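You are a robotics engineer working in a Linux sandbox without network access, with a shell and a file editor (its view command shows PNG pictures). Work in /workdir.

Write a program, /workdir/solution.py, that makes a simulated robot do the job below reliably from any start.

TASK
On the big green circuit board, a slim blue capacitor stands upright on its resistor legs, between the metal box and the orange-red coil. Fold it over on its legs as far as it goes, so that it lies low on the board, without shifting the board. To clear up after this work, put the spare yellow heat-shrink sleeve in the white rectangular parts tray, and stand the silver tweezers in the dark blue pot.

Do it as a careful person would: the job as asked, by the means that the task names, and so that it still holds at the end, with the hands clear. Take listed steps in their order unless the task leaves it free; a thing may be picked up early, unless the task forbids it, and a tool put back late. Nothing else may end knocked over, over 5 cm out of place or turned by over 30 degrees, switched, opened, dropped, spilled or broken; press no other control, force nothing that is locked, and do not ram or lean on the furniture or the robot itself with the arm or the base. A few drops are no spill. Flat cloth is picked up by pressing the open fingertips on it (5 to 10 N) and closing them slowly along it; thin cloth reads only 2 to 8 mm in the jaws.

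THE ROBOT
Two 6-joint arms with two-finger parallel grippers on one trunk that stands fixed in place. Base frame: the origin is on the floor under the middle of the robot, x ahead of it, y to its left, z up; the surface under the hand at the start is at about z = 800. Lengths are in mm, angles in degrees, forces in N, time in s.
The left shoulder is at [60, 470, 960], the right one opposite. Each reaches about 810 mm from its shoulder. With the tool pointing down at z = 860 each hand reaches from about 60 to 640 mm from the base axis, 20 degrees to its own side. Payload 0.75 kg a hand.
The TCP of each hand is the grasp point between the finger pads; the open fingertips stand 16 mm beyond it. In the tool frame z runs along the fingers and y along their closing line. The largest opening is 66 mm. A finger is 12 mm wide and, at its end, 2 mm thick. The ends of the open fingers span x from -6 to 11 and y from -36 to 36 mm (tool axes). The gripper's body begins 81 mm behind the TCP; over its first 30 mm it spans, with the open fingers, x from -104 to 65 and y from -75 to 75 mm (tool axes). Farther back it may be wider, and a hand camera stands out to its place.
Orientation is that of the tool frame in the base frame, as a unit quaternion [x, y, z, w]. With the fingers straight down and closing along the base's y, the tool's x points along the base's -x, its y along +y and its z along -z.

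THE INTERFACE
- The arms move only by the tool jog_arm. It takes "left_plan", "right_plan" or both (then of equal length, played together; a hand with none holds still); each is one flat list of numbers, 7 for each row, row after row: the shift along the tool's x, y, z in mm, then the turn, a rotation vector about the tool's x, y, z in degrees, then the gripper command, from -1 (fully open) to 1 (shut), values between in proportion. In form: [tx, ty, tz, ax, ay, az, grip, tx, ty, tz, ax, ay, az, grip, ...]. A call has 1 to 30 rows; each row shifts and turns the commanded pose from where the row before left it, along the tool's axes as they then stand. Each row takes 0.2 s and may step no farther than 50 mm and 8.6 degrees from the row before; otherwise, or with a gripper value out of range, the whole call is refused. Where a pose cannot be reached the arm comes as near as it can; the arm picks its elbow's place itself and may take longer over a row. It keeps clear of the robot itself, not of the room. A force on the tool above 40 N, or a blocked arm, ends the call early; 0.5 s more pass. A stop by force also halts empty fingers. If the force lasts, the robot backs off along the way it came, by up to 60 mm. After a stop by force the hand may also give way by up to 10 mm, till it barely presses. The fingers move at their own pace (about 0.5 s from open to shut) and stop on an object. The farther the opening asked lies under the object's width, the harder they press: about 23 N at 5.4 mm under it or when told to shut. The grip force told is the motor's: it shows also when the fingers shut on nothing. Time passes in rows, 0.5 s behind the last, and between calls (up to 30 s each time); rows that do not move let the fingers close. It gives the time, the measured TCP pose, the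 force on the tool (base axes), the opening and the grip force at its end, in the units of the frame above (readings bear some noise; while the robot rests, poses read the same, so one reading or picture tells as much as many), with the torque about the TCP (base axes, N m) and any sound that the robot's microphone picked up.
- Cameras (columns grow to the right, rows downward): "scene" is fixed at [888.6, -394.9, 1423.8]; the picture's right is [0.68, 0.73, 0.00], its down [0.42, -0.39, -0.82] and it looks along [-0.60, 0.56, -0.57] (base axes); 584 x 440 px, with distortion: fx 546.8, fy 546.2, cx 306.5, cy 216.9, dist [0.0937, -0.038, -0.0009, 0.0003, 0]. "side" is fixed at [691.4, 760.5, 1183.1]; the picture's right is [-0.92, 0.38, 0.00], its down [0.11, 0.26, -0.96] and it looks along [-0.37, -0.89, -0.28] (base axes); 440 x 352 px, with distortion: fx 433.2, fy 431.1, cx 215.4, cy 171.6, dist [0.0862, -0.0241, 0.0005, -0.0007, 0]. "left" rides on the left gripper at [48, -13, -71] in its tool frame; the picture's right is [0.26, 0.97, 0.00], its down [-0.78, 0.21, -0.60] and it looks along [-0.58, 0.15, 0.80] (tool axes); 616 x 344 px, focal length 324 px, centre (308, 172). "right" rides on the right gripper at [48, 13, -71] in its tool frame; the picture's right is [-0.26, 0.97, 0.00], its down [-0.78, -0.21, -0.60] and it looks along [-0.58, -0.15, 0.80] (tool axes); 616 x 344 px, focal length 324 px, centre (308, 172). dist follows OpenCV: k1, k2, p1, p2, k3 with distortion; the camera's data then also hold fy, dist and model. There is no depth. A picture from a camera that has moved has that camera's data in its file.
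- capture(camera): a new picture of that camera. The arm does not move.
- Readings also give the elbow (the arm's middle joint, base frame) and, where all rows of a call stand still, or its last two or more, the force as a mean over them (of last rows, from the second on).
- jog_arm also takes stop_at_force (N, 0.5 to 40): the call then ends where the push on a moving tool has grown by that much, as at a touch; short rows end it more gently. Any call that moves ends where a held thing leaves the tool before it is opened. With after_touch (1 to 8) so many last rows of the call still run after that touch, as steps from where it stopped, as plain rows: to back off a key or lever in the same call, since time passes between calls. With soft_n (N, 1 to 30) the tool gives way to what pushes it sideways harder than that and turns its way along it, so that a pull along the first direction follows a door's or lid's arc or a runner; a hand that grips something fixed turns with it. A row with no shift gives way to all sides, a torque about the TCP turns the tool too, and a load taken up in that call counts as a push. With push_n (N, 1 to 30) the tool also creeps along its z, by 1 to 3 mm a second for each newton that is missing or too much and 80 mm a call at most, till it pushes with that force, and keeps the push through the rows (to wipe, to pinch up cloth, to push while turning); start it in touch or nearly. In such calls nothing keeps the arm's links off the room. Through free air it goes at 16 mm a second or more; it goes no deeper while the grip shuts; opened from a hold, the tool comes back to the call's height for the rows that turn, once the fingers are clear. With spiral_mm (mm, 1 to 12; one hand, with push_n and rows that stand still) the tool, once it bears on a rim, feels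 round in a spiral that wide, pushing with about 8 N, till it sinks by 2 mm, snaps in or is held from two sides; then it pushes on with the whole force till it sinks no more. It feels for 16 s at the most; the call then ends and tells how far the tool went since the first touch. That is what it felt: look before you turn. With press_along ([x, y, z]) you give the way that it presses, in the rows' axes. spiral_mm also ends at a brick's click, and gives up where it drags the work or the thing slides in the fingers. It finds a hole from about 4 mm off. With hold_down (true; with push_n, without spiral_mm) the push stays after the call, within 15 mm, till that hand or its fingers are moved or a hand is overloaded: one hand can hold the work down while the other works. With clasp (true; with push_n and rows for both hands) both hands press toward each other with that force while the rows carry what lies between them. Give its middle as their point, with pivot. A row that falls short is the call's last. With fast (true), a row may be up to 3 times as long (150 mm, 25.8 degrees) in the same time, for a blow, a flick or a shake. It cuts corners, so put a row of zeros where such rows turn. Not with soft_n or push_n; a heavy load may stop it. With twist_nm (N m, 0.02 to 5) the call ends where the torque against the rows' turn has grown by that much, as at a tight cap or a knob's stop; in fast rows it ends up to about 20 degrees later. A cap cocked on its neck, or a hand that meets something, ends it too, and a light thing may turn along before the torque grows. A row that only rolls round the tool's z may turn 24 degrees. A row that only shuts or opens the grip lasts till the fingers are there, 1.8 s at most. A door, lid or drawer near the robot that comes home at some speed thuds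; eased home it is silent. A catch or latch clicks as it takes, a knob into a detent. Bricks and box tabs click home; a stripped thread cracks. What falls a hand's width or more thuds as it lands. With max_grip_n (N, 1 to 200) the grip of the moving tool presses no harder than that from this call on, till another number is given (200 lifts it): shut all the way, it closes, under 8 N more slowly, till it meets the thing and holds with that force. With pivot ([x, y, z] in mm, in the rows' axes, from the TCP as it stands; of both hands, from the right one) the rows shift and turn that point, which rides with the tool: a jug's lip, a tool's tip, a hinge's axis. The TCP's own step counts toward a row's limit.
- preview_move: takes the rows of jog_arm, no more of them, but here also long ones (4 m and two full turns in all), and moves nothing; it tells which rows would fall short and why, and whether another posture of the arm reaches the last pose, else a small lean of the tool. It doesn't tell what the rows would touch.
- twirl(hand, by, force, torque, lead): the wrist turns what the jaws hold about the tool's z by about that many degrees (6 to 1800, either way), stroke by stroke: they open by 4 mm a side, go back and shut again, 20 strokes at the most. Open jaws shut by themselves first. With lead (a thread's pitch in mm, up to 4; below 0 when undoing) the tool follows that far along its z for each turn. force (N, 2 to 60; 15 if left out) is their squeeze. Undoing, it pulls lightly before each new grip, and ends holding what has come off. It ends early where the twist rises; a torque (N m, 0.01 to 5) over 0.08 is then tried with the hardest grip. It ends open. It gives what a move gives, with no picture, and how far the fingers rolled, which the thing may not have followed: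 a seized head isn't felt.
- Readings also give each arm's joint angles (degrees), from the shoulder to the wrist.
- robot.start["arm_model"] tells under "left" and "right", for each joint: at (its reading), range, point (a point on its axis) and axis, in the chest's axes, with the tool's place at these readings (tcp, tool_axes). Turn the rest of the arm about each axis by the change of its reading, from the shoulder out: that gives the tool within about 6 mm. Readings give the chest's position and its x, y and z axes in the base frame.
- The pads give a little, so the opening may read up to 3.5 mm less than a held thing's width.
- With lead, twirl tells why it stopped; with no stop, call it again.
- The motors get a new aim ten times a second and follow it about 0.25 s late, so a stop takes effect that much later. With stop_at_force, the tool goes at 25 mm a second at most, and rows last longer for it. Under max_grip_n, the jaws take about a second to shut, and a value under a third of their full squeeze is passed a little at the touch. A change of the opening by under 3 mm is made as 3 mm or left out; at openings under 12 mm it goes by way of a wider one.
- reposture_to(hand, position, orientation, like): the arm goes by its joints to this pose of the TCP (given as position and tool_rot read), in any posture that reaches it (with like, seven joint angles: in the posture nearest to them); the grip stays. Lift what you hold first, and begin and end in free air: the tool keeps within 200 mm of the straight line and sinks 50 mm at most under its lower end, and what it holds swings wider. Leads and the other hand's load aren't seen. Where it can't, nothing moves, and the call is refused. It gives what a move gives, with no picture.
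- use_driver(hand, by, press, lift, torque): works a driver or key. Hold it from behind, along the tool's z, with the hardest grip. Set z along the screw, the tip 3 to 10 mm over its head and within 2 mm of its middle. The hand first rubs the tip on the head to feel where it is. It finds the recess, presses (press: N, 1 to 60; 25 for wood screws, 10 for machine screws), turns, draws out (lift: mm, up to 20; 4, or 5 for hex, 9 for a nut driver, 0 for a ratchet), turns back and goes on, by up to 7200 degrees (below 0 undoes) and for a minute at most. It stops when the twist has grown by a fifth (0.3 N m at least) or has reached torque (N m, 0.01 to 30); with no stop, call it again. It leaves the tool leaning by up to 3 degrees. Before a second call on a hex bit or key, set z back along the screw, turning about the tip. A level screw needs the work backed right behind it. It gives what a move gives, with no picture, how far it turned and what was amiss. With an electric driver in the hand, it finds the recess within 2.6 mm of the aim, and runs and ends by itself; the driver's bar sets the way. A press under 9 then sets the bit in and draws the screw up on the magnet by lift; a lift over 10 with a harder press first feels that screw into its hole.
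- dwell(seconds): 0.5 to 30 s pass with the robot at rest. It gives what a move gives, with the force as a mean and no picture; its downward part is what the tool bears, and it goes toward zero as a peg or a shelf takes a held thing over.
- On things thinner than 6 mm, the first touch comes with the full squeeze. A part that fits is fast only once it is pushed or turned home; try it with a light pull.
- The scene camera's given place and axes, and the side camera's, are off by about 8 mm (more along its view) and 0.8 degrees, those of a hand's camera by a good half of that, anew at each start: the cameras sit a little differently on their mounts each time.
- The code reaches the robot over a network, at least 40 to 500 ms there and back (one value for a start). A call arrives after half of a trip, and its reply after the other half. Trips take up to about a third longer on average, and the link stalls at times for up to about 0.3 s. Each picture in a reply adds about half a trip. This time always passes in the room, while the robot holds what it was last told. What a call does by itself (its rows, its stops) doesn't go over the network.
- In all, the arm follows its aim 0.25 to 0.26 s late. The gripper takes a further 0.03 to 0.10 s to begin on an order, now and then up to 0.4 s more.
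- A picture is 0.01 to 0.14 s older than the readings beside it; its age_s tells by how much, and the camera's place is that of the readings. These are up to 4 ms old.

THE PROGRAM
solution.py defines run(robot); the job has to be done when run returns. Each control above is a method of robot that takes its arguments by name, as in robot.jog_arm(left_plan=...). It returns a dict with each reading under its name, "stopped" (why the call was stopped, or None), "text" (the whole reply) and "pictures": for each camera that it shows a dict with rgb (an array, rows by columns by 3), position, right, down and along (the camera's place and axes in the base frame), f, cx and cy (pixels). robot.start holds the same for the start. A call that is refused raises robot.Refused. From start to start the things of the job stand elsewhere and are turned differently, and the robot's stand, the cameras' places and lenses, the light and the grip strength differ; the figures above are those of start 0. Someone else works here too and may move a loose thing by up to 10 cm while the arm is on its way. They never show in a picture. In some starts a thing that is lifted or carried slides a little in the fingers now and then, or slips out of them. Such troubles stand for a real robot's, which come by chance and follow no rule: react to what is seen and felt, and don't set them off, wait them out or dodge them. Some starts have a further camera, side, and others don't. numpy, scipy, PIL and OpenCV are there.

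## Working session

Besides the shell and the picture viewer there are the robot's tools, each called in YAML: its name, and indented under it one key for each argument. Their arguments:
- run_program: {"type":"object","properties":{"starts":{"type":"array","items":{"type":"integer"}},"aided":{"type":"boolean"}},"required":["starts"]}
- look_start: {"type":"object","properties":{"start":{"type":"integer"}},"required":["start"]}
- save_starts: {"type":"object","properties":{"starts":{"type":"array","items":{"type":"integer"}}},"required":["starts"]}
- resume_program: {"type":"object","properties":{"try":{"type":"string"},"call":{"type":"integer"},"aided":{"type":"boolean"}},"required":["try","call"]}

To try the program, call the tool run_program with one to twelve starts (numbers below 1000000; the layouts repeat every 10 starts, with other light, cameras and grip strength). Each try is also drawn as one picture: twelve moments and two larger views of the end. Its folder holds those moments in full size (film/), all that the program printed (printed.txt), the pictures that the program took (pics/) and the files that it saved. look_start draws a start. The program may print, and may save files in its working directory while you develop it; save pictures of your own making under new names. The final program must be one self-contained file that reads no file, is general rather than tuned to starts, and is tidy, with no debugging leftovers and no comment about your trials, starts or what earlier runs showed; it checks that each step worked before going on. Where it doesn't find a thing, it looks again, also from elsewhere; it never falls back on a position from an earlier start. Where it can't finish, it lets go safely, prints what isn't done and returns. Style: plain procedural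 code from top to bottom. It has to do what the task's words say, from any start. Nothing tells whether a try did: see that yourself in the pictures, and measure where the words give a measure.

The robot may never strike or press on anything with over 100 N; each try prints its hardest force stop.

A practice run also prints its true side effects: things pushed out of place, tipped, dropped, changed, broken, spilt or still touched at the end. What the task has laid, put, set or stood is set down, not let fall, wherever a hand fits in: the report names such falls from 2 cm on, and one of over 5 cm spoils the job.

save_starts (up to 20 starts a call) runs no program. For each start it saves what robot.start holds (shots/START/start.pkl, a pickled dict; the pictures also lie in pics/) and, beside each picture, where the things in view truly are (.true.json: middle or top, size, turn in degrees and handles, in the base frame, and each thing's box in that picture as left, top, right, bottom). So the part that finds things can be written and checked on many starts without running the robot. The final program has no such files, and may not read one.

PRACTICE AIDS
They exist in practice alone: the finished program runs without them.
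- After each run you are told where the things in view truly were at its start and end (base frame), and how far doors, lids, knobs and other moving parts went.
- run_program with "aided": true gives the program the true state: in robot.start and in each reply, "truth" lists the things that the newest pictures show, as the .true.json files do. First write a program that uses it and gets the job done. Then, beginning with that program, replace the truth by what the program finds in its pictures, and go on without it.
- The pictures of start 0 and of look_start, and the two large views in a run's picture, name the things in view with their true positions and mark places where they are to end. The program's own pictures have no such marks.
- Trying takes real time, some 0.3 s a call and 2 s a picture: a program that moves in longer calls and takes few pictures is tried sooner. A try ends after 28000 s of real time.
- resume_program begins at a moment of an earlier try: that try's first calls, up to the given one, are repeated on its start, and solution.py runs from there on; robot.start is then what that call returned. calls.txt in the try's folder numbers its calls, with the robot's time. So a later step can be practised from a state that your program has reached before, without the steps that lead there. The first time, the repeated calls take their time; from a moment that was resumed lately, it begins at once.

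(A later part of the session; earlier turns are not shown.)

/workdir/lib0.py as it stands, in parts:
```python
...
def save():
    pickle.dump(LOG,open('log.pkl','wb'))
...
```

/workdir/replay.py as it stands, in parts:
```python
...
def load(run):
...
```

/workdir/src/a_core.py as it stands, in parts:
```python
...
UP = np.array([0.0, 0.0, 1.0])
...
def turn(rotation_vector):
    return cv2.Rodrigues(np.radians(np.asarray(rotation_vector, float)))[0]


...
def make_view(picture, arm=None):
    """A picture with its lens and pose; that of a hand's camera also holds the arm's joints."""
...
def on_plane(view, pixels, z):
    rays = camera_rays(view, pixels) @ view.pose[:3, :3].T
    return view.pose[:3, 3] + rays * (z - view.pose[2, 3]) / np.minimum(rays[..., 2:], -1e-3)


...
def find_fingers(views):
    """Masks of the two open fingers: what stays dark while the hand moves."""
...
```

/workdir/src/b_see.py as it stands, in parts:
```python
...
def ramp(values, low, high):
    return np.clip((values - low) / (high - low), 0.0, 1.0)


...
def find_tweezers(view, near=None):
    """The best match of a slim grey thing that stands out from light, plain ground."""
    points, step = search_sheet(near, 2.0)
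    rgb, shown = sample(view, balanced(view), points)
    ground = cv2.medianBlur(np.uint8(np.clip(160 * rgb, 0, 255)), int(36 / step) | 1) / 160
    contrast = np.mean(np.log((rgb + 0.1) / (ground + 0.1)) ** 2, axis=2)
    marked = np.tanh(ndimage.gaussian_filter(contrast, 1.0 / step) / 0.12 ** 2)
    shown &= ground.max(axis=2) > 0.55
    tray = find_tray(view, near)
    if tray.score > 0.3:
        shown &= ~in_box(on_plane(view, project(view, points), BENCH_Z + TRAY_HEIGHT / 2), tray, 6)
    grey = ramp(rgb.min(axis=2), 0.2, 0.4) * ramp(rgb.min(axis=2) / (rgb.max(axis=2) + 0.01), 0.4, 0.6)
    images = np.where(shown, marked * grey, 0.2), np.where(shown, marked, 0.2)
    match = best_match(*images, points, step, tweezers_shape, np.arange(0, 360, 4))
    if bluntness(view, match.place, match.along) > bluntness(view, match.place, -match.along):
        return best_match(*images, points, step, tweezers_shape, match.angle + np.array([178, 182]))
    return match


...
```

run_program:
  starts: [30,31,32,33,34,35,36,37,38,39]

```text
start 30: the program ran to its end; ended at 327 s after 138 calls; force stops 0; side effects: none; picture: runs/047_start30/film.png
truly, at the start (base frame, mm): upright blue capacitor middle [663.0, 161.0, 824.0], turned to -0.0 degrees (shut 0.0, open 68.0); wide heat-shrink sleeve middle [410.0, 270.0, 803.0], turned -90.0 degrees; white parts tray top [380.0, 150.0, 803.0], turned -90.0 degrees; curved tweezers middle [358.0, 31.0, 801.0], turned 173.0 degrees; tool pot middle [443.0, -106.0, 840.0], turned 17.0 degrees; tweezers leaf middle [358.0, 31.0, 805.0], turned to 5.0 degrees (shut 5.0, open 0.0); cement resistor middle [362.0, 150.0, 806.0], turned -96.0 degrees; cement resistor middle [386.0, 150.0, 806.0], turned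 -82.0 degrees; white parts tray middle [380.0, 150.0, 807.0], turned -90.0 degrees; one-amp ceramic fuse middle [416.0, 166.0, 806.0], turned -90.0 degrees; two-amp ceramic fuse middle [410.0, 136.0, 806.0], turned -70.0 degrees; fine heat-shrink sleeve middle [510.0, -2.0, 803.0], turned -15.0 degrees; wide heat-shrink sleeve middle [534.0, -72.0, 805.0], turned -80.0 degrees; thin heat-shrink sleeve middle [538.0, -2.0, 803.0], turned -70.0 degrees; solid-core audio wire middle [580.0, -122.0, 803.0], turned -90.0 degrees; processor chip middle [600.0, 8.0, 811.0], turned -90.0 degrees
truly, at the end (base frame, mm): upright blue capacitor middle [679.0, 160.0, 813.0], turned to 68.0 degrees (shut 0.0, open 68.0); wide heat-shrink sleeve middle [345.0, 167.0, 806.0], turned 159.0 degrees; white parts tray top [378.0, 151.0, 803.0], turned -90.0 degrees; curved tweezers middle [425.0, -49.0, 851.0], turned -44.0 degrees; tool pot middle [422.0, -38.0, 840.0], turned 19.0 degrees; flux brush middle [559.0, 395.0, 807.0], turned -28.0 degrees; iron cord middle [599.0, -400.0, 806.0]; block battery middle [593.0, -566.0, 808.0], turned 105.0 degrees; one-amp ceramic fuse middle [415.0, 166.0, 806.0], turned -90.0 degrees; cement resistor middle [361.0, 150.0, 806.0], turned -96.0 degrees; cement resistor middle [385.0, 150.0, 806.0], turned -82.0 degrees; white parts tray middle [378.0, 151.0, 807.0], turned -90.0 degrees; solvent dish middle [650.0, 435.0, 815.0], turned -90.0 degrees; test cartridge middle [546.0, -240.0, 809.0], turned -90.0 degrees; red test lead middle [546.0, -688.0, 806.0]; two-amp ceramic fuse middle [409.0, 136.0, 806.0], turned -70.0 degrees
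truly, parts that move: upright blue capacitor turns from 0 (shut) to 68 (open) degrees: -0 at the start, -0 to 68 on the way, 68 at the end; tweezers leaf turns from 5 (shut) to 0 (open) degrees: 5 at the start, 4.8 to 5 on the way, 5 at the end; phase trimmer wheel turns from -130 (shut) to 130 (open) degrees: -0 at the start, -0 to -0 on the way, -0 at the end; hue trimmer wheel turns from -130 (shut) to 130 (open) degrees: -0 at the start, -0 to -0 on the way, -0 at the end; channel switch slides from 0 (shut) to 5 (open) mm: 0 at the start, 0 to 0 on the way, 0 at the end; board power switch slides from 0 (shut) to 6 (open) mm: 0 at the start, 0 to 0 on the way, 0 at the end; reset button slides from 0 (shut) to 2 (open) mm: -0 at the start, -0 to -0 on the way, -0 at the end
Done: fold the capacitor over
Done: put the sleeve in the tray
Done: stand the tweezers in the pot

start 31: the program ran to its end; ended at 353 s after 141 calls; force stops 0; side effects: none; picture: runs/047_start31/film.png
truly, at the start (base frame, mm): upright blue capacitor middle [663.0, 161.0, 824.0], turned to -0.0 degrees (shut 0.0, open 68.0); wide heat-shrink sleeve middle [410.0, 270.0, 803.0], turned -90.0 degrees; white parts tray top [380.0, 150.0, 803.0], turned -90.0 degrees; curved tweezers middle [336.0, 26.0, 801.0], turned -164.0 degrees; tool pot middle [374.0, -86.0, 840.0], turned -68.0 degrees; tweezers leaf middle [335.0, 26.0, 805.0], turned to 5.0 degrees (shut 5.0, open 0.0); cement resistor middle [362.0, 150.0, 806.0], turned -96.0 degrees; cement resistor middle [386.0, 150.0, 806.0], turned -82.0 degrees; white parts tray middle [380.0, 150.0, 807.0], turned -90.0 degrees; one-amp ceramic fuse middle [416.0, 166.0, 806.0], turned -90.0 degrees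; two-amp ceramic fuse middle [410.0, 136.0, 806.0], turned -70.0 degrees; wide heat-shrink sleeve middle [534.0, -72.0, 805.0], turned -80.0 degrees; thin heat-shrink sleeve middle [538.0, -2.0, 803.0], turned -70.0 degrees; processor chip middle [600.0, 8.0, 811.0], turned -90.0 degrees; solid-core audio wire middle [581.0, -122.0, 803.0], turned -90.0 degrees; test cartridge middle [546.0, -240.0, 809.0], turned -90.0 degrees
truly, at the end (base frame, mm): upright blue capacitor middle [680.0, 161.0, 813.0], turned to 68.0 degrees (shut 0.0, open 68.0); wide heat-shrink sleeve middle [344.0, 162.0, 806.0], turned 173.0 degrees; white parts tray top [378.0, 150.0, 803.0], turned -90.0 degrees; curved tweezers middle [380.0, -90.0, 849.0], turned -68.0 degrees; tool pot middle [374.0, -86.0, 840.0], turned -68.0 degrees; flux brush middle [559.0, 395.0, 807.0], turned -28.0 degrees; iron cord middle [599.0, -400.0, 806.0]; block battery middle [593.0, -565.0, 808.0], turned 105.0 degrees; one-amp ceramic fuse middle [414.0, 166.0, 806.0], turned -90.0 degrees; cement resistor middle [360.0, 150.0, 806.0], turned -96.0 degrees; cement resistor middle [384.0, 150.0, 806.0], turned -83.0 degrees; white parts tray middle [378.0, 150.0, 807.0], turned -90.0 degrees; red test lead middle [547.0, -688.0, 806.0]; test cartridge middle [546.0, -240.0, 809.0], turned -90.0 degrees; two-amp ceramic fuse middle [408.0, 136.0, 806.0], turned -69.0 degrees; black test lead middle [579.0, -700.0, 809.0]
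truly, parts that move: upright blue capacitor turns from 0 (shut) to 68 (open) degrees: -0 at the start, -0 to 68 on the way, 68 at the end; tweezers leaf turns from 5 (shut) to 0 (open) degrees: 5 at the start, 4.6 to 5 on the way, 5 at the end; phase trimmer wheel turns from -130 (shut) to 130 (open) degrees: -0 at the start, -0 to -0 on the way, -0 at the end; hue trimmer wheel turns from -130 (shut) to 130 (open) degrees: -0 at the start, -0 to -0 on the way, -0 at the end; channel switch slides from 0 (shut) to 5 (open) mm: 0 at the start, 0 to 0.1 on the way, 0.1 at the end; board power switch slides from 0 (shut) to 6 (open) mm: 0 at the start, 0 to 0.1 on the way, 0.1 at the end; reset button slides from 0 (shut) to 2 (open) mm: -0 at the start, -0 to -0 on the way, -0 at the end
Done: fold the capacitor over
Done: put the sleeve in the tray
Done: stand the tweezers in the pot

start 32: the program ran to its end; ended at 857 s after 349 calls; force stops 1, the hardest at 40 N; side effects: none; picture: runs/047_start32/film.png
truly, at the start (base frame, mm): upright blue capacitor middle [663.0, 111.0, 824.0], turned to -0.0 degrees (shut 0.0, open 68.0); wide heat-shrink sleeve middle [410.0, 220.0, 803.0], turned -90.0 degrees; white parts tray top [380.0, 100.0, 803.0], turned -90.0 degrees; curved tweezers middle [403.0, -45.0, 801.0], turned 18.0 degrees; tool pot middle [406.0, -245.0, 840.0], turned -177.0 degrees; tweezers leaf middle [404.0, -45.0, 805.0], turned to 5.0 degrees (shut 5.0, open 0.0); cement resistor middle [362.0, 100.0, 806.0], turned -96.0 degrees; cement resistor middle [386.0, 100.0, 806.0], turned -82.0 degrees; white parts tray middle [380.0, 100.0, 807.0], turned -90.0 degrees; one-amp ceramic fuse middle [416.0, 116.0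, 806.0], turned -90.0 degrees; two-amp ceramic fuse middle [410.0, 86.0, 806.0], turned -70.0 degrees; wide heat-shrink sleeve middle [534.0, -122.0, 805.0], turned -80.0 degrees; thin heat-shrink sleeve middle [538.0, -52.0, 803.0], turned -70.0 degrees; solid-core audio wire middle [580.0, -172.0, 803.0], turned -90.0 degrees; processor chip middle [599.0, -42.0, 811.0], turned -90.0 degrees; test cartridge middle [546.0, -290.0, 809.0], turned -90.0 degrees
truly, at the end (base frame, mm): upright blue capacitor middle [678.0, 110.0, 813.0], turned to 68.0 degrees (shut 0.0, open 68.0); wide heat-shrink sleeve middle [372.0, 74.0, 806.0], turned -85.0 degrees; white parts tray top [380.0, 100.0, 803.0], turned -90.0 degrees; curved tweezers middle [404.0, -47.0, 801.0], turned -22.0 degrees; tool pot middle [406.0, -245.0, 840.0], turned -177.0 degrees; iron cord middle [599.0, -450.0, 806.0]; test cartridge middle [545.0, -291.0, 809.0], turned -90.0 degrees; flux brush middle [559.0, 345.0, 807.0], turned -28.0 degrees; block battery middle [593.0, -616.0, 808.0], turned 105.0 degrees; wand cable middle [648.0, 539.0, 807.0]; red test lead middle [546.0, -738.0, 806.0]; solvent dish middle [650.0, 385.0, 815.0], turned -90.0 degrees; soldering iron middle [722.0, -470.0, 840.0], turned -90.0 degrees; block battery middle [668.0, -585.0, 808.0], turned 80.0 degrees; video upgrade board middle [617.0, -251.0, 804.0], turned -90.0 degrees; black test lead middle [579.0, -750.0, 809.0]
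truly, parts that move: upright blue capacitor turns from 0 (shut) to 68 (open) degrees: -0 at the start, -5 to 68 on the way, 68 at the end; tweezers leaf turns from 5 (shut) to 0 (open) degrees: 5 at the start, 4.9 to 5 on the way, 5 at the end; phase trimmer wheel turns from -130 (shut) to 130 (open) degrees: -0 at the start, -0 to -0 on the way, 0 at the end; hue trimmer wheel turns from -130 (shut) to 130 (open) degrees: -0 at the start, -0 to -0 on the way, 0 at the end; channel switch slides from 0 (shut) to 5 (open) mm: 0 at the start, 0 to 0 on the way, 0 at the end; board power switch slides from 0 (shut) to 6 (open) mm: 0 at the start, 0 to 0 on the way, 0 at the end; reset button slides from 0 (shut) to 2 (open) mm: -0 at the start, -0 to -0 on the way, -0 at the end
Done: fold the capacitor over
Done: put the sleeve in the tray
Not done: stand the tweezers in the pot (the left hand is badly placed for the tweezers and the pot)

start 33: the program ran to its end; ended at 300 s after 134 calls; force stops 0; side effects: none; picture: runs/047_start33/film.png
truly, at the start (base frame, mm): upright blue capacitor middle [663.0, 161.0, 824.0], turned to -0.0 degrees (shut 0.0, open 68.0); wide heat-shrink sleeve middle [410.0, 270.0, 803.0], turned -90.0 degrees; white parts tray top [380.0, 150.0, 803.0], turned -90.0 degrees; curved tweezers middle [302.0, 24.0, 801.0], turned -131.0 degrees; tool pot middle [424.0, 44.0, 840.0], turned 168.0 degrees; tweezers leaf middle [302.0, 24.0, 805.0], turned to 5.0 degrees (shut 5.0, open 0.0); cement resistor middle [362.0, 150.0, 806.0], turned -96.0 degrees; cement resistor middle [386.0, 150.0, 806.0], turned -82.0 degrees; two-amp ceramic fuse middle [410.0, 136.0, 806.0], turned -70.0 degrees; white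 parts tray middle [380.0, 150.0, 807.0], turned -90.0 degrees; fine heat-shrink sleeve middle [510.0, -2.0, 803.0], turned -15.0 degrees; thin heat-shrink sleeve middle [516.0, -32.0, 803.0], turned -125.0 degrees; one-amp ceramic fuse middle [416.0, 166.0, 806.0], turned -90.0 degrees; wide heat-shrink sleeve middle [534.0, -72.0, 805.0], turned -80.0 degrees; thin heat-shrink sleeve middle [538.0, -2.0, 803.0], turned -70.0 degrees; solid-core audio wire middle [580.0, -122.0, 803.0], turned -90.0 degrees
truly, at the end (base frame, mm): upright blue capacitor middle [680.0, 160.0, 813.0], turned to 68.0 degrees (shut 0.0, open 68.0); wide heat-shrink sleeve middle [357.0, 130.0, 806.0], turned -97.0 degrees; white parts tray top [381.0, 153.0, 803.0], turned -90.0 degrees; curved tweezers middle [446.0, 21.0, 864.0], turned -30.0 degrees; tool pot middle [424.0, 44.0, 840.0], turned 168.0 degrees; flux brush middle [559.0, 395.0, 807.0], turned -28.0 degrees; block battery middle [593.0, -566.0, 808.0], turned 105.0 degrees; iron cord middle [599.0, -400.0, 806.0]; red test lead middle [546.0, -688.0, 806.0]; cement resistor middle [364.0, 156.0, 806.0], turned -101.0 degrees; one-amp ceramic fuse middle [417.0, 169.0, 806.0], turned -90.0 degrees; cement resistor middle [387.0, 153.0, 806.0], turned -82.0 degrees; white parts tray middle [381.0, 153.0, 807.0], turned -90.0 degrees; test cartridge middle [545.0, -241.0, 809.0], turned -90.0 degrees; solvent dish middle [650.0, 435.0, 815.0], turned -90.0 degrees; black test lead middle [579.0, -700.0, 809.0]
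truly, parts that move: upright blue capacitor turns from 0 (shut) to 68 (open) degrees: -0 at the start, -0 to 68 on the way, 68 at the end; tweezers leaf turns from 5 (shut) to 0 (open) degrees: 5 at the start, 4.4 to 5 on the way, 5 at the end; phase trimmer wheel turns from -130 (shut) to 130 (open) degrees: -0 at the start, -0 to -0 on the way, 0 at the end; hue trimmer wheel turns from -130 (shut) to 130 (open) degrees: -0 at the start, -0 to -0 on the way, 0 at the end; channel switch slides from 0 (shut) to 5 (open) mm: 0 at the start, 0 to 0 on the way, 0 at the end; board power switch slides from 0 (shut) to 6 (open) mm: 0 at the start, 0 to 0 on the way, 0 at the end; reset button slides from 0 (shut) to 2 (open) mm: -0 at the start, -0 to -0 on the way, -0 at the end
Done: fold the capacitor over
Done: put the sleeve in the tray
Done: stand the tweezers in the pot

start 34: the program ran to its end; ended at 297 s after 139 calls; force stops 0; side effects: none; picture: runs/047_start34/film.png
truly, at the start (base frame, mm): upright blue capacitor middle [663.0, 211.0, 824.0], turned to -0.0 degrees (shut 0.0, open 68.0); wide heat-shrink sleeve middle [410.0, 320.0, 803.0], turned -90.0 degrees; white parts tray top [380.0, 200.0, 803.0], turned -90.0 degrees; curved tweezers middle [363.0, 93.0, 801.0], turned 153.0 degrees; tool pot middle [357.0, -18.0, 840.0], turned 47.0 degrees; block battery middle [593.0, -515.0, 808.0], turned 105.0 degrees; cement resistor middle [362.0, 200.0, 806.0], turned -96.0 degrees; cement resistor middle [386.0, 200.0, 806.0], turned -82.0 degrees; white parts tray middle [380.0, 200.0, 807.0], turned -90.0 degrees; one-amp ceramic fuse middle [416.0, 216.0, 806.0], turned -90.0 degrees; red test lead middle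 [547.0, -638.0, 806.0]; two-amp ceramic fuse middle [410.0, 186.0, 806.0], turned -70.0 degrees; iron cord middle [599.0, -350.0, 806.0]; black test lead middle [579.0, -650.0, 809.0]; tweezers leaf middle [363.0, 93.0, 805.0], turned to 5.0 degrees (shut 5.0, open 0.0); block battery middle [668.0, -485.0, 808.0], turned 80.0 degrees
truly, at the end (base frame, mm): upright blue capacitor middle [679.0, 210.0, 813.0], turned to 68.0 degrees (shut 0.0, open 68.0); wide heat-shrink sleeve middle [347.0, 216.0, 806.0], turned 165.0 degrees; white parts tray top [378.0, 200.0, 803.0], turned -90.0 degrees; curved tweezers middle [364.0, -24.0, 852.0], turned -65.0 degrees; tool pot middle [357.0, -18.0, 840.0], turned 47.0 degrees; flux brush middle [559.0, 445.0, 807.0], turned -28.0 degrees; one-amp ceramic fuse middle [414.0, 216.0, 806.0], turned -90.0 degrees; cement resistor middle [361.0, 200.0, 806.0], turned -95.0 degrees; cement resistor middle [384.0, 200.0, 806.0], turned -81.0 degrees; white parts tray middle [378.0, 200.0, 807.0], turned -90.0 degrees; block battery middle [593.0, -515.0, 808.0], turned 105.0 degrees; red test lead middle [547.0, -638.0, 806.0]; two-amp ceramic fuse middle [408.0, 186.0, 806.0], turned -72.0 degrees; iron cord middle [599.0, -350.0, 806.0]; solvent dish middle [650.0, 485.0, 815.0], turned -90.0 degrees; black test lead middle [579.0, -650.0, 809.0]
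truly, parts that move: upright blue capacitor turns from 0 (shut) to 68 (open) degrees: -0 at the start, -0 to 68 on the way, 68 at the end; tweezers leaf turns from 5 (shut) to 0 (open) degrees: 5 at the start, 4.6 to 5 on the way, 5 at the end; phase trimmer wheel turns from -130 (shut) to 130 (open) degrees: -0 at the start, -0 to -0 on the way, 0 at the end; hue trimmer wheel turns from -130 (shut) to 130 (open) degrees: -0 at the start, -0 to -0 on the way, 0 at the end; channel switch slides from 0 (shut) to 5 (open) mm: 0 at the start, 0 to 0 on the way, 0 at the end; board power switch slides from 0 (shut) to 6 (open) mm: 0 at the start, 0 to 0 on the way, 0 at the end; reset button slides from 0 (shut) to 2 (open) mm: -0 at the start, -0 to -0 on the way, -0 at the end
Done: fold the capacitor over
Done: put the sleeve in the tray
Done: stand the tweezers in the pot

start 35: the program ran to its end; ended at 326 s after 138 calls; force stops 0; side effects: none; picture: runs/047_start35/film.png
truly, at the start (base frame, mm): upright blue capacitor middle [663.0, 161.0, 824.0], turned to -0.0 degrees (shut 0.0, open 68.0); wide heat-shrink sleeve middle [410.0, 270.0, 803.0], turned -90.0 degrees; white parts tray top [380.0, 150.0, 803.0], turned -90.0 degrees; curved tweezers middle [361.0, -8.0, 801.0], turned 170.0 degrees; tool pot middle [328.0, -119.0, 840.0], turned -137.0 degrees; tweezers leaf middle [362.0, -8.0, 805.0], turned to 5.0 degrees (shut 5.0, open 0.0); cement resistor middle [362.0, 150.0, 806.0], turned -96.0 degrees; cement resistor middle [386.0, 150.0, 806.0], turned -82.0 degrees; white parts tray middle [380.0, 150.0, 807.0], turned -90.0 degrees; two-amp ceramic fuse middle [410.0, 136.0, 806.0], turned -70.0 degrees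; one-amp ceramic fuse middle [416.0, 166.0, 806.0], turned -90.0 degrees; wide heat-shrink sleeve middle [534.0, -72.0, 805.0], turned -80.0 degrees; thin heat-shrink sleeve middle [538.0, -2.0, 803.0], turned -70.0 degrees; solid-core audio wire middle [580.0, -122.0, 803.0], turned -90.0 degrees; processor chip middle [600.0, 8.0, 811.0], turned -90.0 degrees; board power switch middle [612.0, -44.0, 816.0], slid to 0.0 (shut 0.0, open 6.0)
truly, at the end (base frame, mm): upright blue capacitor middle [679.0, 159.0, 813.0], turned to 68.0 degrees (shut 0.0, open 68.0); wide heat-shrink sleeve middle [353.0, 127.0, 806.0], turned -107.0 degrees; white parts tray top [380.0, 150.0, 803.0], turned -90.0 degrees; curved tweezers middle [330.0, -132.0, 851.0], turned -35.0 degrees; tool pot middle [328.0, -119.0, 840.0], turned -137.0 degrees; flux brush middle [559.0, 395.0, 807.0], turned -28.0 degrees; block battery middle [593.0, -566.0, 808.0], turned 105.0 degrees; iron cord middle [599.0, -400.0, 806.0]; red test lead middle [546.0, -688.0, 806.0]; tweezers leaf middle [328.0, -130.0, 854.0], turned to 5.0 degrees (shut 5.0, open 0.0); one-amp ceramic fuse middle [416.0, 166.0, 806.0], turned -90.0 degrees; cement resistor middle [363.0, 151.0, 806.0], turned -95.0 degrees; test cartridge middle [545.0, -241.0, 809.0], turned -90.0 degrees; cement resistor middle [386.0, 150.0, 806.0], turned -82.0 degrees; white parts tray middle [380.0, 150.0, 807.0], turned -90.0 degrees; black test lead middle [579.0, -700.0, 809.0]
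truly, parts that move: upright blue capacitor turns from 0 (shut) to 68 (open) degrees: -0 at the start, -0 to 68 on the way, 68 at the end; tweezers leaf turns from 5 (shut) to 0 (open) degrees: 5 at the start, 4.6 to 5 on the way, 5 at the end; board power switch slides from 0 (shut) to 6 (open) mm: 0 at the start, 0 to 0 on the way, 0 at the end; phase trimmer wheel turns from -130 (shut) to 130 (open) degrees: -0 at the start, -0 to -0 on the way, 0 at the end; hue trimmer wheel turns from -130 (shut) to 130 (open) degrees: -0 at the start, -0 to -0 on the way, 0 at the end; channel switch slides from 0 (shut) to 5 (open) mm: 0 at the start, 0 to 0 on the way, 0 at the end; reset button slides from 0 (shut) to 2 (open) mm: -0 at the start, -0 to -0 on the way, -0 at the end
Done: fold the capacitor over
Done: put the sleeve in the tray
Done: stand the tweezers in the pot

start 36: the program ran to its end; ended at 365 s after 153 calls; force stops 0; side effects: none; picture: runs/047_start36/film.png
truly, at the start (base frame, mm): upright blue capacitor middle [663.0, 161.0, 824.0], turned to -0.0 degrees (shut 0.0, open 68.0); wide heat-shrink sleeve middle [410.0, 270.0, 803.0], turned -90.0 degrees; white parts tray top [380.0, 150.0, 803.0], turned -90.0 degrees; curved tweezers middle [347.0, -11.0, 801.0], turned -104.0 degrees; tool pot middle [388.0, -204.0, 840.0], turned 53.0 degrees; tweezers leaf middle [347.0, -11.0, 805.0], turned to 5.0 degrees (shut 5.0, open 0.0); cement resistor middle [362.0, 150.0, 806.0], turned -96.0 degrees; two-amp ceramic fuse middle [410.0, 136.0, 806.0], turned -70.0 degrees; cement resistor middle [386.0, 150.0, 806.0], turned -82.0 degrees; white parts tray middle [380.0, 150.0, 807.0], turned -90.0 degrees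; wide heat-shrink sleeve middle [534.0, -72.0, 805.0], turned -80.0 degrees; thin heat-shrink sleeve middle [538.0, -2.0, 803.0], turned -70.0 degrees; one-amp ceramic fuse middle [416.0, 166.0, 806.0], turned -90.0 degrees; solid-core audio wire middle [580.0, -122.0, 803.0], turned -90.0 degrees; test cartridge middle [546.0, -240.0, 809.0], turned -90.0 degrees; processor chip middle [600.0, 8.0, 811.0], turned -90.0 degrees
truly, at the end (base frame, mm): upright blue capacitor middle [680.0, 161.0, 813.0], turned to 68.0 degrees (shut 0.0, open 68.0); wide heat-shrink sleeve middle [346.0, 165.0, 806.0], turned 158.0 degrees; white parts tray top [377.0, 151.0, 803.0], turned -90.0 degrees; curved tweezers middle [395.0, -196.0, 851.0], turned 44.0 degrees; tool pot middle [388.0, -204.0, 840.0], turned 53.0 degrees; tweezers leaf middle [393.0, -199.0, 854.0], turned to 5.0 degrees (shut 5.0, open 0.0); flux brush middle [559.0, 395.0, 807.0], turned -28.0 degrees; iron cord middle [599.0, -400.0, 806.0]; block battery middle [593.0, -566.0, 808.0], turned 105.0 degrees; test cartridge middle [546.0, -240.0, 809.0], turned -90.0 degrees; red test lead middle [546.0, -688.0, 806.0]; one-amp ceramic fuse middle [414.0, 166.0, 806.0], turned -90.0 degrees; cement resistor middle [360.0, 150.0, 806.0], turned -97.0 degrees; cement resistor middle [384.0, 150.0, 806.0], turned -82.0 degrees; white parts tray middle [377.0, 151.0, 807.0], turned -90.0 degrees; solvent dish middle [650.0, 435.0, 815.0], turned -90.0 degrees
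truly, parts that move: upright blue capacitor turns from 0 (shut) to 68 (open) degrees: -0 at the start, -0 to 68 on the way, 68 at the end; tweezers leaf turns from 5 (shut) to 0 (open) degrees: 5 at the start, 3.7 to 5 on the way, 5 at the end; phase trimmer wheel turns from -130 (shut) to 130 (open) degrees: -0 at the start, -0 to -0 on the way, -0 at the end; hue trimmer wheel turns from -130 (shut) to 130 (open) degrees: -0 at the start, -0 to -0 on the way, -0 at the end; channel switch slides from 0 (shut) to 5 (open) mm: 0 at the start, 0 to 0.2 on the way, 0.2 at the end; board power switch slides from 0 (shut) to 6 (open) mm: 0 at the start, 0 to 0 on the way, 0 at the end; reset button slides from 0 (shut) to 2 (open) mm: -0 at the start, -0 to -0 on the way, -0 at the end
Done: fold the capacitor over
Done: put the sleeve in the tray
Done: stand the tweezers in the pot

start 37: the program ran to its end; ended at 425 s after 186 calls; force stops 0; side effects: none; picture: runs/047_start37/film.png
truly, at the start (base frame, mm): upright blue capacitor middle [663.0, 111.0, 824.0], turned to -0.0 degrees (shut 0.0, open 68.0); wide heat-shrink sleeve middle [410.0, 220.0, 803.0], turned -90.0 degrees; white parts tray top [380.0, 100.0, 803.0], turned -90.0 degrees; curved tweezers middle [299.0, 35.0, 801.0], turned 91.0 degrees; tool pot middle [348.0, -247.0, 840.0], turned 53.0 degrees; cement resistor middle [362.0, 100.0, 806.0], turned -96.0 degrees; tweezers leaf middle [299.0, 35.0, 805.0], turned to 5.0 degrees (shut 5.0, open 0.0); cement resistor middle [386.0, 100.0, 806.0], turned -82.0 degrees; white parts tray middle [380.0, 100.0, 807.0], turned -90.0 degrees; one-amp ceramic fuse middle [416.0, 116.0, 806.0], turned -90.0 degrees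; two-amp ceramic fuse middle [410.0, 86.0, 806.0], turned -70.0 degrees; thin heat-shrink sleeve middle [538.0, -52.0, 803.0], turned -70.0 degrees; wide heat-shrink sleeve middle [534.0, -122.0, 805.0], turned -80.0 degrees; video chip middle [609.0, 122.0, 811.0], turned -90.0 degrees; processor chip middle [599.0, -42.0, 811.0], turned -90.0 degrees; flux brush middle [559.0, 345.0, 807.0], turned -28.0 degrees
truly, at the end (base frame, mm): upright blue capacitor middle [680.0, 110.0, 813.0], turned to 68.0 degrees (shut 0.0, open 68.0); wide heat-shrink sleeve middle [344.0, 115.0, 806.0], turned 172.0 degrees; white parts tray top [378.0, 100.0, 803.0], turned -90.0 degrees; curved tweezers middle [356.0, -241.0, 851.0], turned 36.0 degrees; tool pot middle [348.0, -247.0, 840.0], turned 53.0 degrees; tweezers leaf middle [354.0, -243.0, 853.0], turned to 5.0 degrees (shut 5.0, open 0.0); iron cord middle [599.0, -450.0, 806.0]; test cartridge middle [546.0, -290.0, 809.0], turned -90.0 degrees; flux brush middle [559.0, 345.0, 807.0], turned -28.0 degrees; block battery middle [593.0, -616.0, 808.0], turned 105.0 degrees; wand cable middle [648.0, 539.0, 807.0]; red test lead middle [546.0, -738.0, 806.0]; solvent dish middle [650.0, 385.0, 815.0], turned -90.0 degrees; block battery middle [668.0, -585.0, 808.0], turned 80.0 degrees; soldering iron middle [722.0, -470.0, 840.0], turned -90.0 degrees; video upgrade board middle [618.0, -250.0, 804.0], turned -90.0 degrees
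truly, parts that move: upright blue capacitor turns from 0 (shut) to 68 (open) degrees: -0 at the start, -0 to 68 on the way, 68 at the end; tweezers leaf turns from 5 (shut) to 0 (open) degrees: 5 at the start, 4.4 to 5 on the way, 5 at the end; phase trimmer wheel turns from -130 (shut) to 130 (open) degrees: -0 at the start, -0 to -0 on the way, -0 at the end; hue trimmer wheel turns from -130 (shut) to 130 (open) degrees: -0 at the start, -0 to -0 on the way, -0 at the end; channel switch slides from 0 (shut) to 5 (open) mm: 0 at the start, 0 to 0.2 on the way, 0.2 at the end; board power switch slides from 0 (shut) to 6 (open) mm: 0 at the start, 0 to 0.1 on the way, 0.1 at the end; reset button slides from 0 (shut) to 2 (open) mm: -0 at the start, -0 to -0 on the way, -0 at the end
Done: fold the capacitor over
Done: put the sleeve in the tray
Done: stand the tweezers in the pot

start 38: the program ran to its end; ended at 355 s after 156 calls; force stops 0; side effects: none; picture: runs/047_start38/film.png
truly, at the start (base frame, mm): upright blue capacitor middle [663.0, 161.0, 824.0], turned to -0.0 degrees (shut 0.0, open 68.0); wide heat-shrink sleeve middle [410.0, 270.0, 803.0], turned -90.0 degrees; white parts tray top [380.0, 150.0, 803.0], turned -90.0 degrees; curved tweezers middle [316.0, 3.0, 801.0], turned -100.0 degrees; tool pot middle [438.0, -191.0, 840.0], turned -26.0 degrees; tweezers leaf middle [316.0, 3.0, 805.0], turned to 5.0 degrees (shut 5.0, open 0.0); cement resistor middle [362.0, 150.0, 806.0], turned -96.0 degrees; cement resistor middle [386.0, 150.0, 806.0], turned -82.0 degrees; white parts tray middle [380.0, 150.0, 807.0], turned -90.0 degrees; one-amp ceramic fuse middle [416.0, 166.0, 806.0], turned -90.0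 degrees; two-amp ceramic fuse middle [410.0, 136.0, 806.0], turned -70.0 degrees; wide heat-shrink sleeve middle [534.0, -72.0, 805.0], turned -80.0 degrees; thin heat-shrink sleeve middle [538.0, -2.0, 803.0], turned -70.0 degrees; solid-core audio wire middle [580.0, -122.0, 803.0], turned -90.0 degrees; test cartridge middle [546.0, -240.0, 809.0], turned -90.0 degrees; processor chip middle [600.0, 8.0, 811.0], turned -90.0 degrees
truly, at the end (base frame, mm): upright blue capacitor middle [680.0, 161.0, 813.0], turned to 68.0 degrees (shut 0.0, open 68.0); wide heat-shrink sleeve middle [345.0, 166.0, 806.0], turned 162.0 degrees; white parts tray top [381.0, 149.0, 803.0], turned -90.0 degrees; curved tweezers middle [466.0, -171.0, 864.0], turned 68.0 degrees; tool pot middle [440.0, -189.0, 840.0], turned -26.0 degrees; flux brush middle [559.0, 395.0, 807.0], turned -28.0 degrees; tweezers leaf middle [463.0, -173.0, 865.0], turned to 5.0 degrees (shut 5.0, open 0.0); iron cord middle [599.0, -400.0, 806.0]; block battery middle [593.0, -566.0, 808.0], turned 105.0 degrees; red test lead middle [546.0, -688.0, 806.0]; one-amp ceramic fuse middle [417.0, 165.0, 806.0], turned -90.0 degrees; cement resistor middle [363.0, 149.0, 806.0], turned -96.0 degrees; test cartridge middle [546.0, -240.0, 809.0], turned -90.0 degrees; cement resistor middle [387.0, 149.0, 806.0], turned -82.0 degrees; white parts tray middle [381.0, 149.0, 807.0], turned -90.0 degrees; solvent dish middle [650.0, 435.0, 815.0], turned -90.0 degrees
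truly, parts that move: upright blue capacitor turns from 0 (shut) to 68 (open) degrees: -0 at the start, -0 to 68 on the way, 68 at the end; tweezers leaf turns from 5 (shut) to 0 (open) degrees: 5 at the start, 4.7 to 5 on the way, 5 at the end; phase trimmer wheel turns from -130 (shut) to 130 (open) degrees: -0 at the start, -0 to -0 on the way, 0 at the end; hue trimmer wheel turns from -130 (shut) to 130 (open) degrees: -0 at the start, -0 to -0 on the way, 0 at the end; board power switch slides from 0 (shut) to 6 (open) mm: 0 at the start, 0 to 0 on the way, 0 at the end; channel switch slides from 0 (shut) to 5 (open) mm: 0 at the start, 0 to 0 on the way, 0 at the end; reset button slides from 0 (shut) to 2 (open) mm: -0 at the start, -0 to -0 on the way, -0 at the end
Done: fold the capacitor over
Done: put the sleeve in the tray
Done: stand the tweezers in the pot

start 39: the program ran to its end; ended at 420 s after 180 calls; force stops 0; side effects: none; picture: runs/047_start39/film.png
truly, at the start (base frame, mm): upright blue capacitor middle [663.0, 161.0, 824.0], turned to -0.0 degrees (shut 0.0, open 68.0); wide heat-shrink sleeve middle [410.0, 270.0, 803.0], turned -90.0 degrees; white parts tray top [380.0, 150.0, 803.0], turned -90.0 degrees; curved tweezers middle [471.0, 101.0, 801.0], turned -95.0 degrees; tool pot middle [434.0, -123.0, 840.0], turned 92.0 degrees; cement resistor middle [362.0, 150.0, 806.0], turned -96.0 degrees; cement resistor middle [386.0, 150.0, 806.0], turned -82.0 degrees; white parts tray middle [380.0, 150.0, 807.0], turned -90.0 degrees; two-amp ceramic fuse middle [410.0, 136.0, 806.0], turned -70.0 degrees; tweezers leaf middle [471.0, 101.0, 805.0], turned to 5.0 degrees (shut 5.0, open 0.0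); one-amp ceramic fuse middle [416.0, 166.0, 806.0], turned -90.0 degrees; wide heat-shrink sleeve middle [534.0, -72.0, 805.0], turned -80.0 degrees; thin heat-shrink sleeve middle [538.0, -2.0, 803.0], turned -70.0 degrees; solid-core audio wire middle [581.0, -122.0, 803.0], turned -90.0 degrees; processor chip middle [600.0, 8.0, 811.0], turned -90.0 degrees; board power switch middle [612.0, -44.0, 816.0], slid to 0.0 (shut 0.0, open 6.0)
truly, at the end (base frame, mm): upright blue capacitor middle [680.0, 161.0, 813.0], turned to 67.6 degrees (shut 0.0, open 68.0); wide heat-shrink sleeve middle [343.0, 163.0, 806.0], turned 165.0 degrees; white parts tray top [377.0, 151.0, 803.0], turned -90.0 degrees; curved tweezers middle [440.0, -131.0, 851.0], turned -59.0 degrees; tool pot middle [434.0, -123.0, 840.0], turned 92.0 degrees; flux brush middle [559.0, 395.0, 807.0], turned -28.0 degrees; iron cord middle [599.0, -400.0, 806.0]; block battery middle [593.0, -565.0, 808.0], turned 105.0 degrees; red test lead middle [547.0, -688.0, 806.0]; one-amp ceramic fuse middle [414.0, 166.0, 806.0], turned -89.0 degrees; cement resistor middle [360.0, 150.0, 806.0], turned -96.0 degrees; cement resistor middle [384.0, 150.0, 806.0], turned -82.0 degrees; white parts tray middle [377.0, 151.0, 807.0], turned -90.0 degrees; test cartridge middle [546.0, -240.0, 809.0], turned -90.0 degrees; solvent dish middle [650.0, 435.0, 815.0], turned -90.0 degrees; tweezers leaf middle [438.0, -129.0, 853.0], turned to 5.0 degrees (shut 5.0, open 0.0)
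truly, parts that move: upright blue capacitor turns from 0 (shut) to 68 (open) degrees: -0 at the start, -0 to 68 on the way, 67.6 at the end; tweezers leaf turns from 5 (shut) to 0 (open) degrees: 5 at the start, 4.8 to 5 on the way, 5 at the end; board power switch slides from 0 (shut) to 6 (open) mm: 0 at the start, 0 to 0.2 on the way, 0.2 at the end; phase trimmer wheel turns from -130 (shut) to 130 (open) degrees: -0 at the start, -0 to -0 on the way, -0 at the end; hue trimmer wheel turns from -130 (shut) to 130 (open) degrees: -0 at the start, -0 to -0 on the way, -0 at the end; channel switch slides from 0 (shut) to 5 (open) mm: 0 at the start, 0 to 0.1 on the way, 0.1 at the end; reset button slides from 0 (shut) to 2 (open) mm: -0 at the start, -0 to -0 on the way, -0 at the end
Done: fold the capacitor over
Done: put the sleeve in the tray
Done: stand the tweezers in the pot
```

```bash
cd /workdir && ls runs/047_start32 && ls runs/047_start32/pics | wc -l && head -c 1200 runs/047_start32/calls.txt && cat replay.py | head -40 && ls runs/047_start32/pics | grep png | tr '\n' ' '
```

```text
calls.txt
film
film.png
pics
printed.txt
solution.py
322
1 0.1 s capture
2 0.3 s capture
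3 5.0 s jog_arm
4 8.3 s jog_arm
5 8.4 s capture
6 11.8 s jog_arm
7 11.9 s capture
8 15.3 s jog_arm
9 15.4 s capture
10 19.0 s jog_arm
11 19.2 s capture
12 25.9 s jog_arm
13 26.1 s capture
14 30.1 s jog_arm
15 30.2 s capture
16 33.8 s jog_arm
17 34.0 s capture
18 45.0 s jog_arm
19 45.1 s capture
20 45.4 s capture
21 50.8 s jog_arm
22 50.9 s capture
23 54.1 s jog_arm
24 54.2 s capture
25 57.5 s jog_arm
26 57.7 s capture
27 60.9 s jog_arm
28 61.0 s capture
29 67.6 s jog_arm
30 67.7 s capture
31 68.0 s capture
32 72.2 s jog_arm
33 72.3 s capture
34 79.7 s jog_arm
35 81.4 s jog_arm
36 83.7 s jog_arm
37 83.8 s capture
38 85.6 s jog_arm
39 87.6 s jog_arm
40 93.4 s jog_arm
41 93.5 s capture
42 97.1 s jog_arm
43 98.7 s jog_arm
44 105.4 s jog_arm
45 106.7 s jog_arm
46 108.5 s jog_arm
47 110.4 s jog_arm
48 112.8 s jog_arm
49 115.2 s jog_arm
50 119.7 s jog_arm
51 126.4 s jog_arm
52 127.7 s jog_arm
53 129.8 s jog_arm
54 132.7 s jog_arm
55 134.4 s jog_arm
56 139.8 s jog_arm
57 143.6 s jog_arm
58 143.7 s capture
59 147.7 s jog_arm
60 147.9 s capture
61 151.5 s jog_arm
62 151.6 s capture
63 158.3 s jog_arm
64 164.8 s jog_arm
65 166.4 s jog_arm
66 168.9 s jog_arm
67 import pickle,time,sys
exec(open('/workdir/src/a_core.py').read())
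import sfm
np.set_printoptions(precision=1,suppress=True,linewidth=200)
def load(run):
    L,extra=pickle.load(open(run+'/log.pkl','rb'))
    rb=SimpleNamespace(start=L[0][2]);A={h:make_arm(rb,h) for h in('left','right')};A["left"].other,A["right"].other=A["right"],A["left"]
    V={h:[make_view(rb.start['pictures'][h],A[h])] for h in A}
    for i,(n,kw,r) in enumerate(L[1:]):
        if n=='jog_arm':
            for h in A: take_readings(A[h],r)
        elif kw['camera'] in A:
            v=make_view(r['pictures'][kw['camera']],A[kw['camera']]);v.truth=r.get('truth');v.call=i+1;V[kw['camera']].append(v)
    return rb,A,V
000_left.png 000_right.png 000_scene.png 000_side.png 001_scene.png 002_side.png 006_left.png 008_left.png 011_left.png 013_left.png 016_left.png 018_left.png 021_left.png 024_scene.png 025_side.png 028_right.png 030_right.png 033_right.png 035_right.png 038_scene.png 039_side.png 041_right.png 046_right.png 052_left.png 076_left.png 078_left.png 081_left.png 087_right.png 092_left.png 111_left.png 114_left.png 116_left.png 118_scene.png 119_side.png 121_left.png 122_scene.png 124_scene.png 125_side.png 127_left.png 129_left.png 130_scene.png 132_scene.png 134_scene.png 135_left.png 147_scene.png 159_left.png 160_scene.png 162_left.png 164_left.png 165_scene.png 167_left.png 168_scene.png 171_scene.png 172_side.png 174_left.png 178_right.png 179_scene.png 181_right.png 182_scene.png 184_right.png 186_scene.png 188_scene.png 190_scene.png 191_right.png 202_scene.png 211_right.png 212_scene.png 214_right.png 215_scene.png 217_right.png 219_scene.png 221_scene.png 222_right.png 225_right.png 226_scene.png 228_right.png 229_scene.png 231_right.png 233_right.png 235_scene.png 236_side.png 238_right.png 240_scene.png 242_scene.png 243_right.png 246_right.png 247_scene.png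 249_right.png 250_scene.png 252_right.png 254_scene.png 256_scene.png 257_right.png 260_right.png 261_scene.png 263_right.png 264_scene.png 266_right.png 268_right.png 270_scene.png 271_side.png 273_right.png 275_scene.png 277_scene.png 278_right.png 281_right.png 282_scene.png 284_right.png 285_scene.png 287_right.png 289_scene.png 291_scene.png 292_right.png 295_right.png 296_scene.png 298_right.png 299_scene.png 301_right.png 303_right.png 305_scene.png 306_side.png 308_right.png 310_scene.png 312_scene.png 313_right.png 316_right.png 317_scene.png 319_right.png 320_scene.png 322_right.png 324_scene.png 326_scene.png 327_right.png 330_right.png 331_scene.png 333_right.png 334_scene.png 336_right.png 338_scene.png 340_scene.png 341_right.png 344_right.png 345_scene.png 347_right.png 348_scene.png 350_right.png 352_right.png 354_scene.png 355_side.png 357_right.png 359_scene.png 361_scene.png 362_right.png 365_right.png 366_scene.png 368_right.png 369_scene.png 371_right.png 373_scene.png 375_scene.png 376_right.png 
```

```bash
cd /workdir && python - <<'EOF'
import numpy as np
from PIL import Image
d='runs/047_start32/pics/'
ims=[np.array(Image.open(d+n).convert('RGB')) for n in ('217_right.png','222_right.png','243_right.png','257_right.png')]
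Image.fromarray(np.vstack([np.hstack(ims[k:k+2]) for k in (0,2)])).save('v/a.png')
EOF
cat runs/047_start32/pics/222_right.json; ls *.py | tr '\n' ' '
```

```text
{"position": [360.5, -16.0, 939.2], "right": [0.5747, 0.8153, -0.0707], "down": [0.8124, -0.5579, 0.1697], "along": [0.0989, -0.155, -0.983], "f": 323.5, "cx": 308.0, "cy": 172.0, "age_s": 0.086}align.py an2.py an3.py an4.py an5.py an6.py calls.py e1.py e10.py e11.py e12.py e13.py e14.py e15.py e2.py e3.py e4.py e5.py e6.py e7.py e8.py e9.py edit1.py edit2.py edit3.py edit4.py edit5.py edit6.py edit7.py edit8.py ev_cal.py fake.py geo.py kin.py lastpics.py lib0.py mkexp.py mont.py moved.py replay.py sfm.py solution.py stiff.py sub.py summ.py t1.py t10.py t11.py t12.py t13.py t14.py t15.py t16.py t17.py t18.py t19.py t2.py t20.py t21.py t22.py t23.py t24.py t25.py t26.py t27.py t28.py t29.py t3.py t30.py t31.py t32.py t33.py t34.py t35.py t36.py t37.py t38.py t39.py t4.py t40.py t41.py t42.py t43.py t44.py t45.py t46.py t47.py t48.py t49.py t5.py t50.py t51.py t52.py t53.py t54.py t55.py t56.py t57.py t58.py t59.py t6.py t7.py t8.py t9.py track.py 
```

View /workdir/v/a.png

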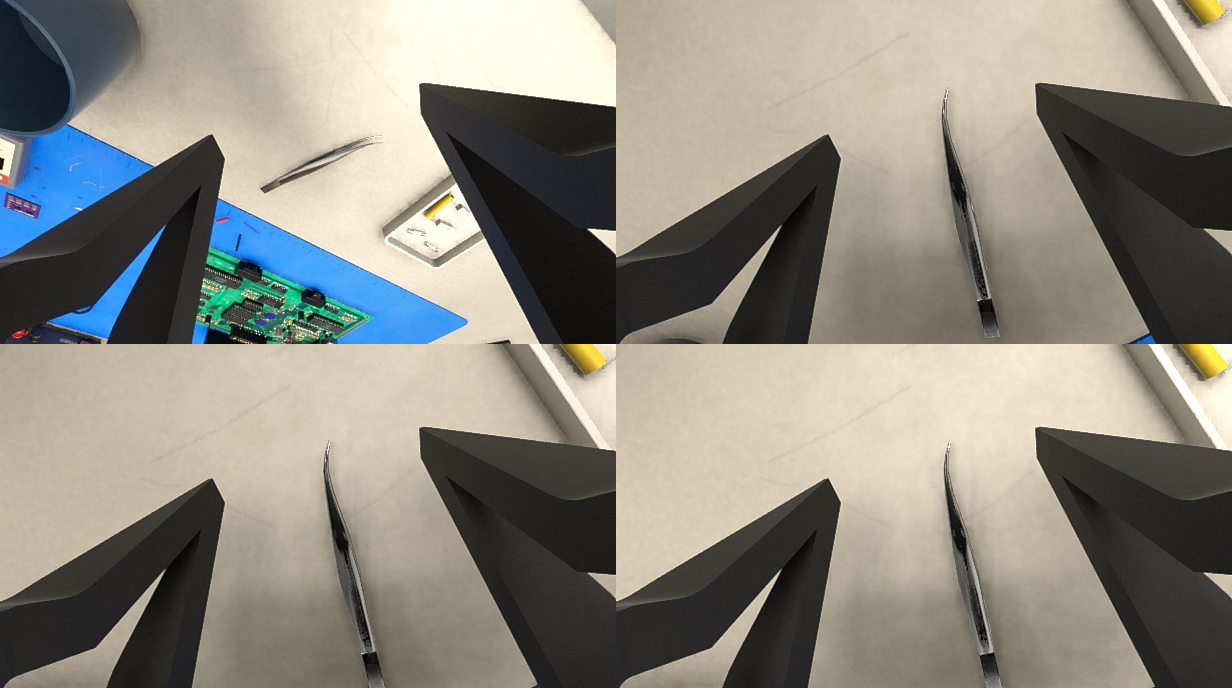

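```bash
cd /workdir && cat > t60.py <<'EOF'
import pickle,glob,json,os,sys
from PIL import Image
exec(open('src/a_core.py').read()); exec(open('src/b_see.py').read())
def fingers_of(views):
    f=find_fingers(views); return ndimage.binary_dilation(ndimage.binary_fill_holes(f[0]|f[1]),iterations=4)
S=[]
for d in sorted(glob.glob('runs/0[3-4]*')):
    if not os.path.exists(d+'/seen.pkl'): continue
    seen=pickle.load(open(d+'/seen.pkl','rb'))
    if not any(s[0]=='tweezers' for s in seen): continue
    L,_=pickle.load(open(d+'/log.pkl','rb'))
    F={}
    for s in seen:
        if s[0]!='tweezers': continue
        name,call,side,pose,near,place,along,score=s
        if side not in F:
            vs=[make_view(r['pictures'][side]) for n,kw,r in L if n=='capture' and kw['camera']==side][:5]
            F[side]=fingers_of(vs)
        r=L[call][2]; v=make_view(r['pictures'][side]); v.pose=pose; v.hidden=F[side]
        t=[t for t in r.get('truth',[]) if 'curved' in t['name'] and 'centre' in t]
        S.append(dict(run=d[5:],call=call,view=v,near=near,place=place,along=along,score=score,truth=t[0] if t else None))
d='runs/047_start32/pics/'
def pic(n):
    p=json.load(open(d+n+'.json')); p['rgb']=np.array(Image.open(d+n+'.png').convert('RGB')); return make_view(p)
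F=fingers_of([pic('%03d_right'%i) for i in (0,28,30,33,35)])
for i in (222,243,257):
    v=pic('%03d_right'%i); v.hidden=F
    S.append(dict(run='047_32',call=i,view=v,near=on_plane(v,[335,200],802),place=None,along=None,score=None,truth=None))
pickle.dump(S,open('tw_set.pkl','wb'))
print(len(S),np.round(sorted(s['view'].pose[2,3]-800 for s in S)))
EOF
python t60.py
```

```text
171 [119. 124. 125. 125. 129. 129. 130. 130. 131. 131. 131. 132. 132. 133.
 133. 133. 134. 134. 134. 134. 135. 135. 135. 135. 135. 135. 136. 136.
 136. 136. 136. 136. 136. 136. 137. 137. 137. 137. 137. 137. 137. 137.
 137. 138. 138. 138. 138. 138. 138. 139. 139. 140. 140. 141. 142. 143.
 143. 144. 145. 146. 147. 148. 148. 148. 148. 149. 150. 150. 155. 184.
 195. 195. 195. 228. 228. 228. 229. 229. 230. 230. 230. 230. 230. 231.
 231. 231. 232. 233. 233. 233. 233. 234. 234. 234. 234. 234. 234. 235.
 235. 235. 235. 235. 235. 235. 235. 235. 235. 235. 235. 236. 236. 236.
 236. 236. 236. 236. 236. 236. 236. 236. 236. 236. 236. 236. 236. 236.
 236. 237. 237. 237. 237. 237. 237. 237. 237. 237. 237. 237. 237. 237.
 237. 237. 237. 237. 237. 237. 237. 237. 237. 237. 238. 238. 238. 238.
 238. 238. 238. 238. 238. 238. 238. 238. 239. 239. 239. 239. 240. 240.
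 240. 240. 241.]
```

```bash
cd /workdir && cat > t61.py <<'EOF'
import pickle,sys
exec(open('src/a_core.py').read()); src=open('src/b_see.py').read(); exec(src)
A=find_tweezers
exec(src.replace('ground.max(axis=2) > 0.55','ground.max(axis=2) > 0.35').replace('ramp(rgb.min(axis=2), 0.2, 0.4) * ramp(rgb.min(axis=2) / (rgb.max(axis=2) + 0.01), 0.4, 0.6)','ramp((rgb.min(axis=2)+0.1) / (rgb.max(axis=2) + 0.1), 0.45, 0.65)'))
B=find_tweezers
S=pickle.load(open('tw_set.pkl','rb'))
out=[]
for s in S:
    v=s['view'];a,b=A(v,s['near']),B(v,s['near'])
    h=v.pose[2,3]-800
    t=s['truth']; ta=None if t is None else -turn(t['yaw']*UP)[:,0]
    d=b.place-a.place
    out.append((h,a.score,b.score,d@a.along,d@np.cross(UP,a.along),np.nan if t is None else a.along@ta,np.nan if t is None else b.along@ta))
    if a.score<0.6 or np.linalg.norm(d)>3 or b.score<a.score-0.03: print(s['run'],s['call'],np.round(out[-1],2))
out=np.array(out)
for m in (out[:,0]<200,out[:,0]>200):
    o=out[m];print(len(o),'A',np.percentile(o[:,1],[0,5,25,50]).round(2),'B',np.percentile(o[:,2],[0,5,25,50]).round(2),'flips',(o[:,5]<0).sum(),(o[:,6]<0).sum())
EOF
time python t61.py
```

```text
Still running in the background as job /tmp/bash_jobs.1000/9e211107ddf3 (pid 8980).
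```

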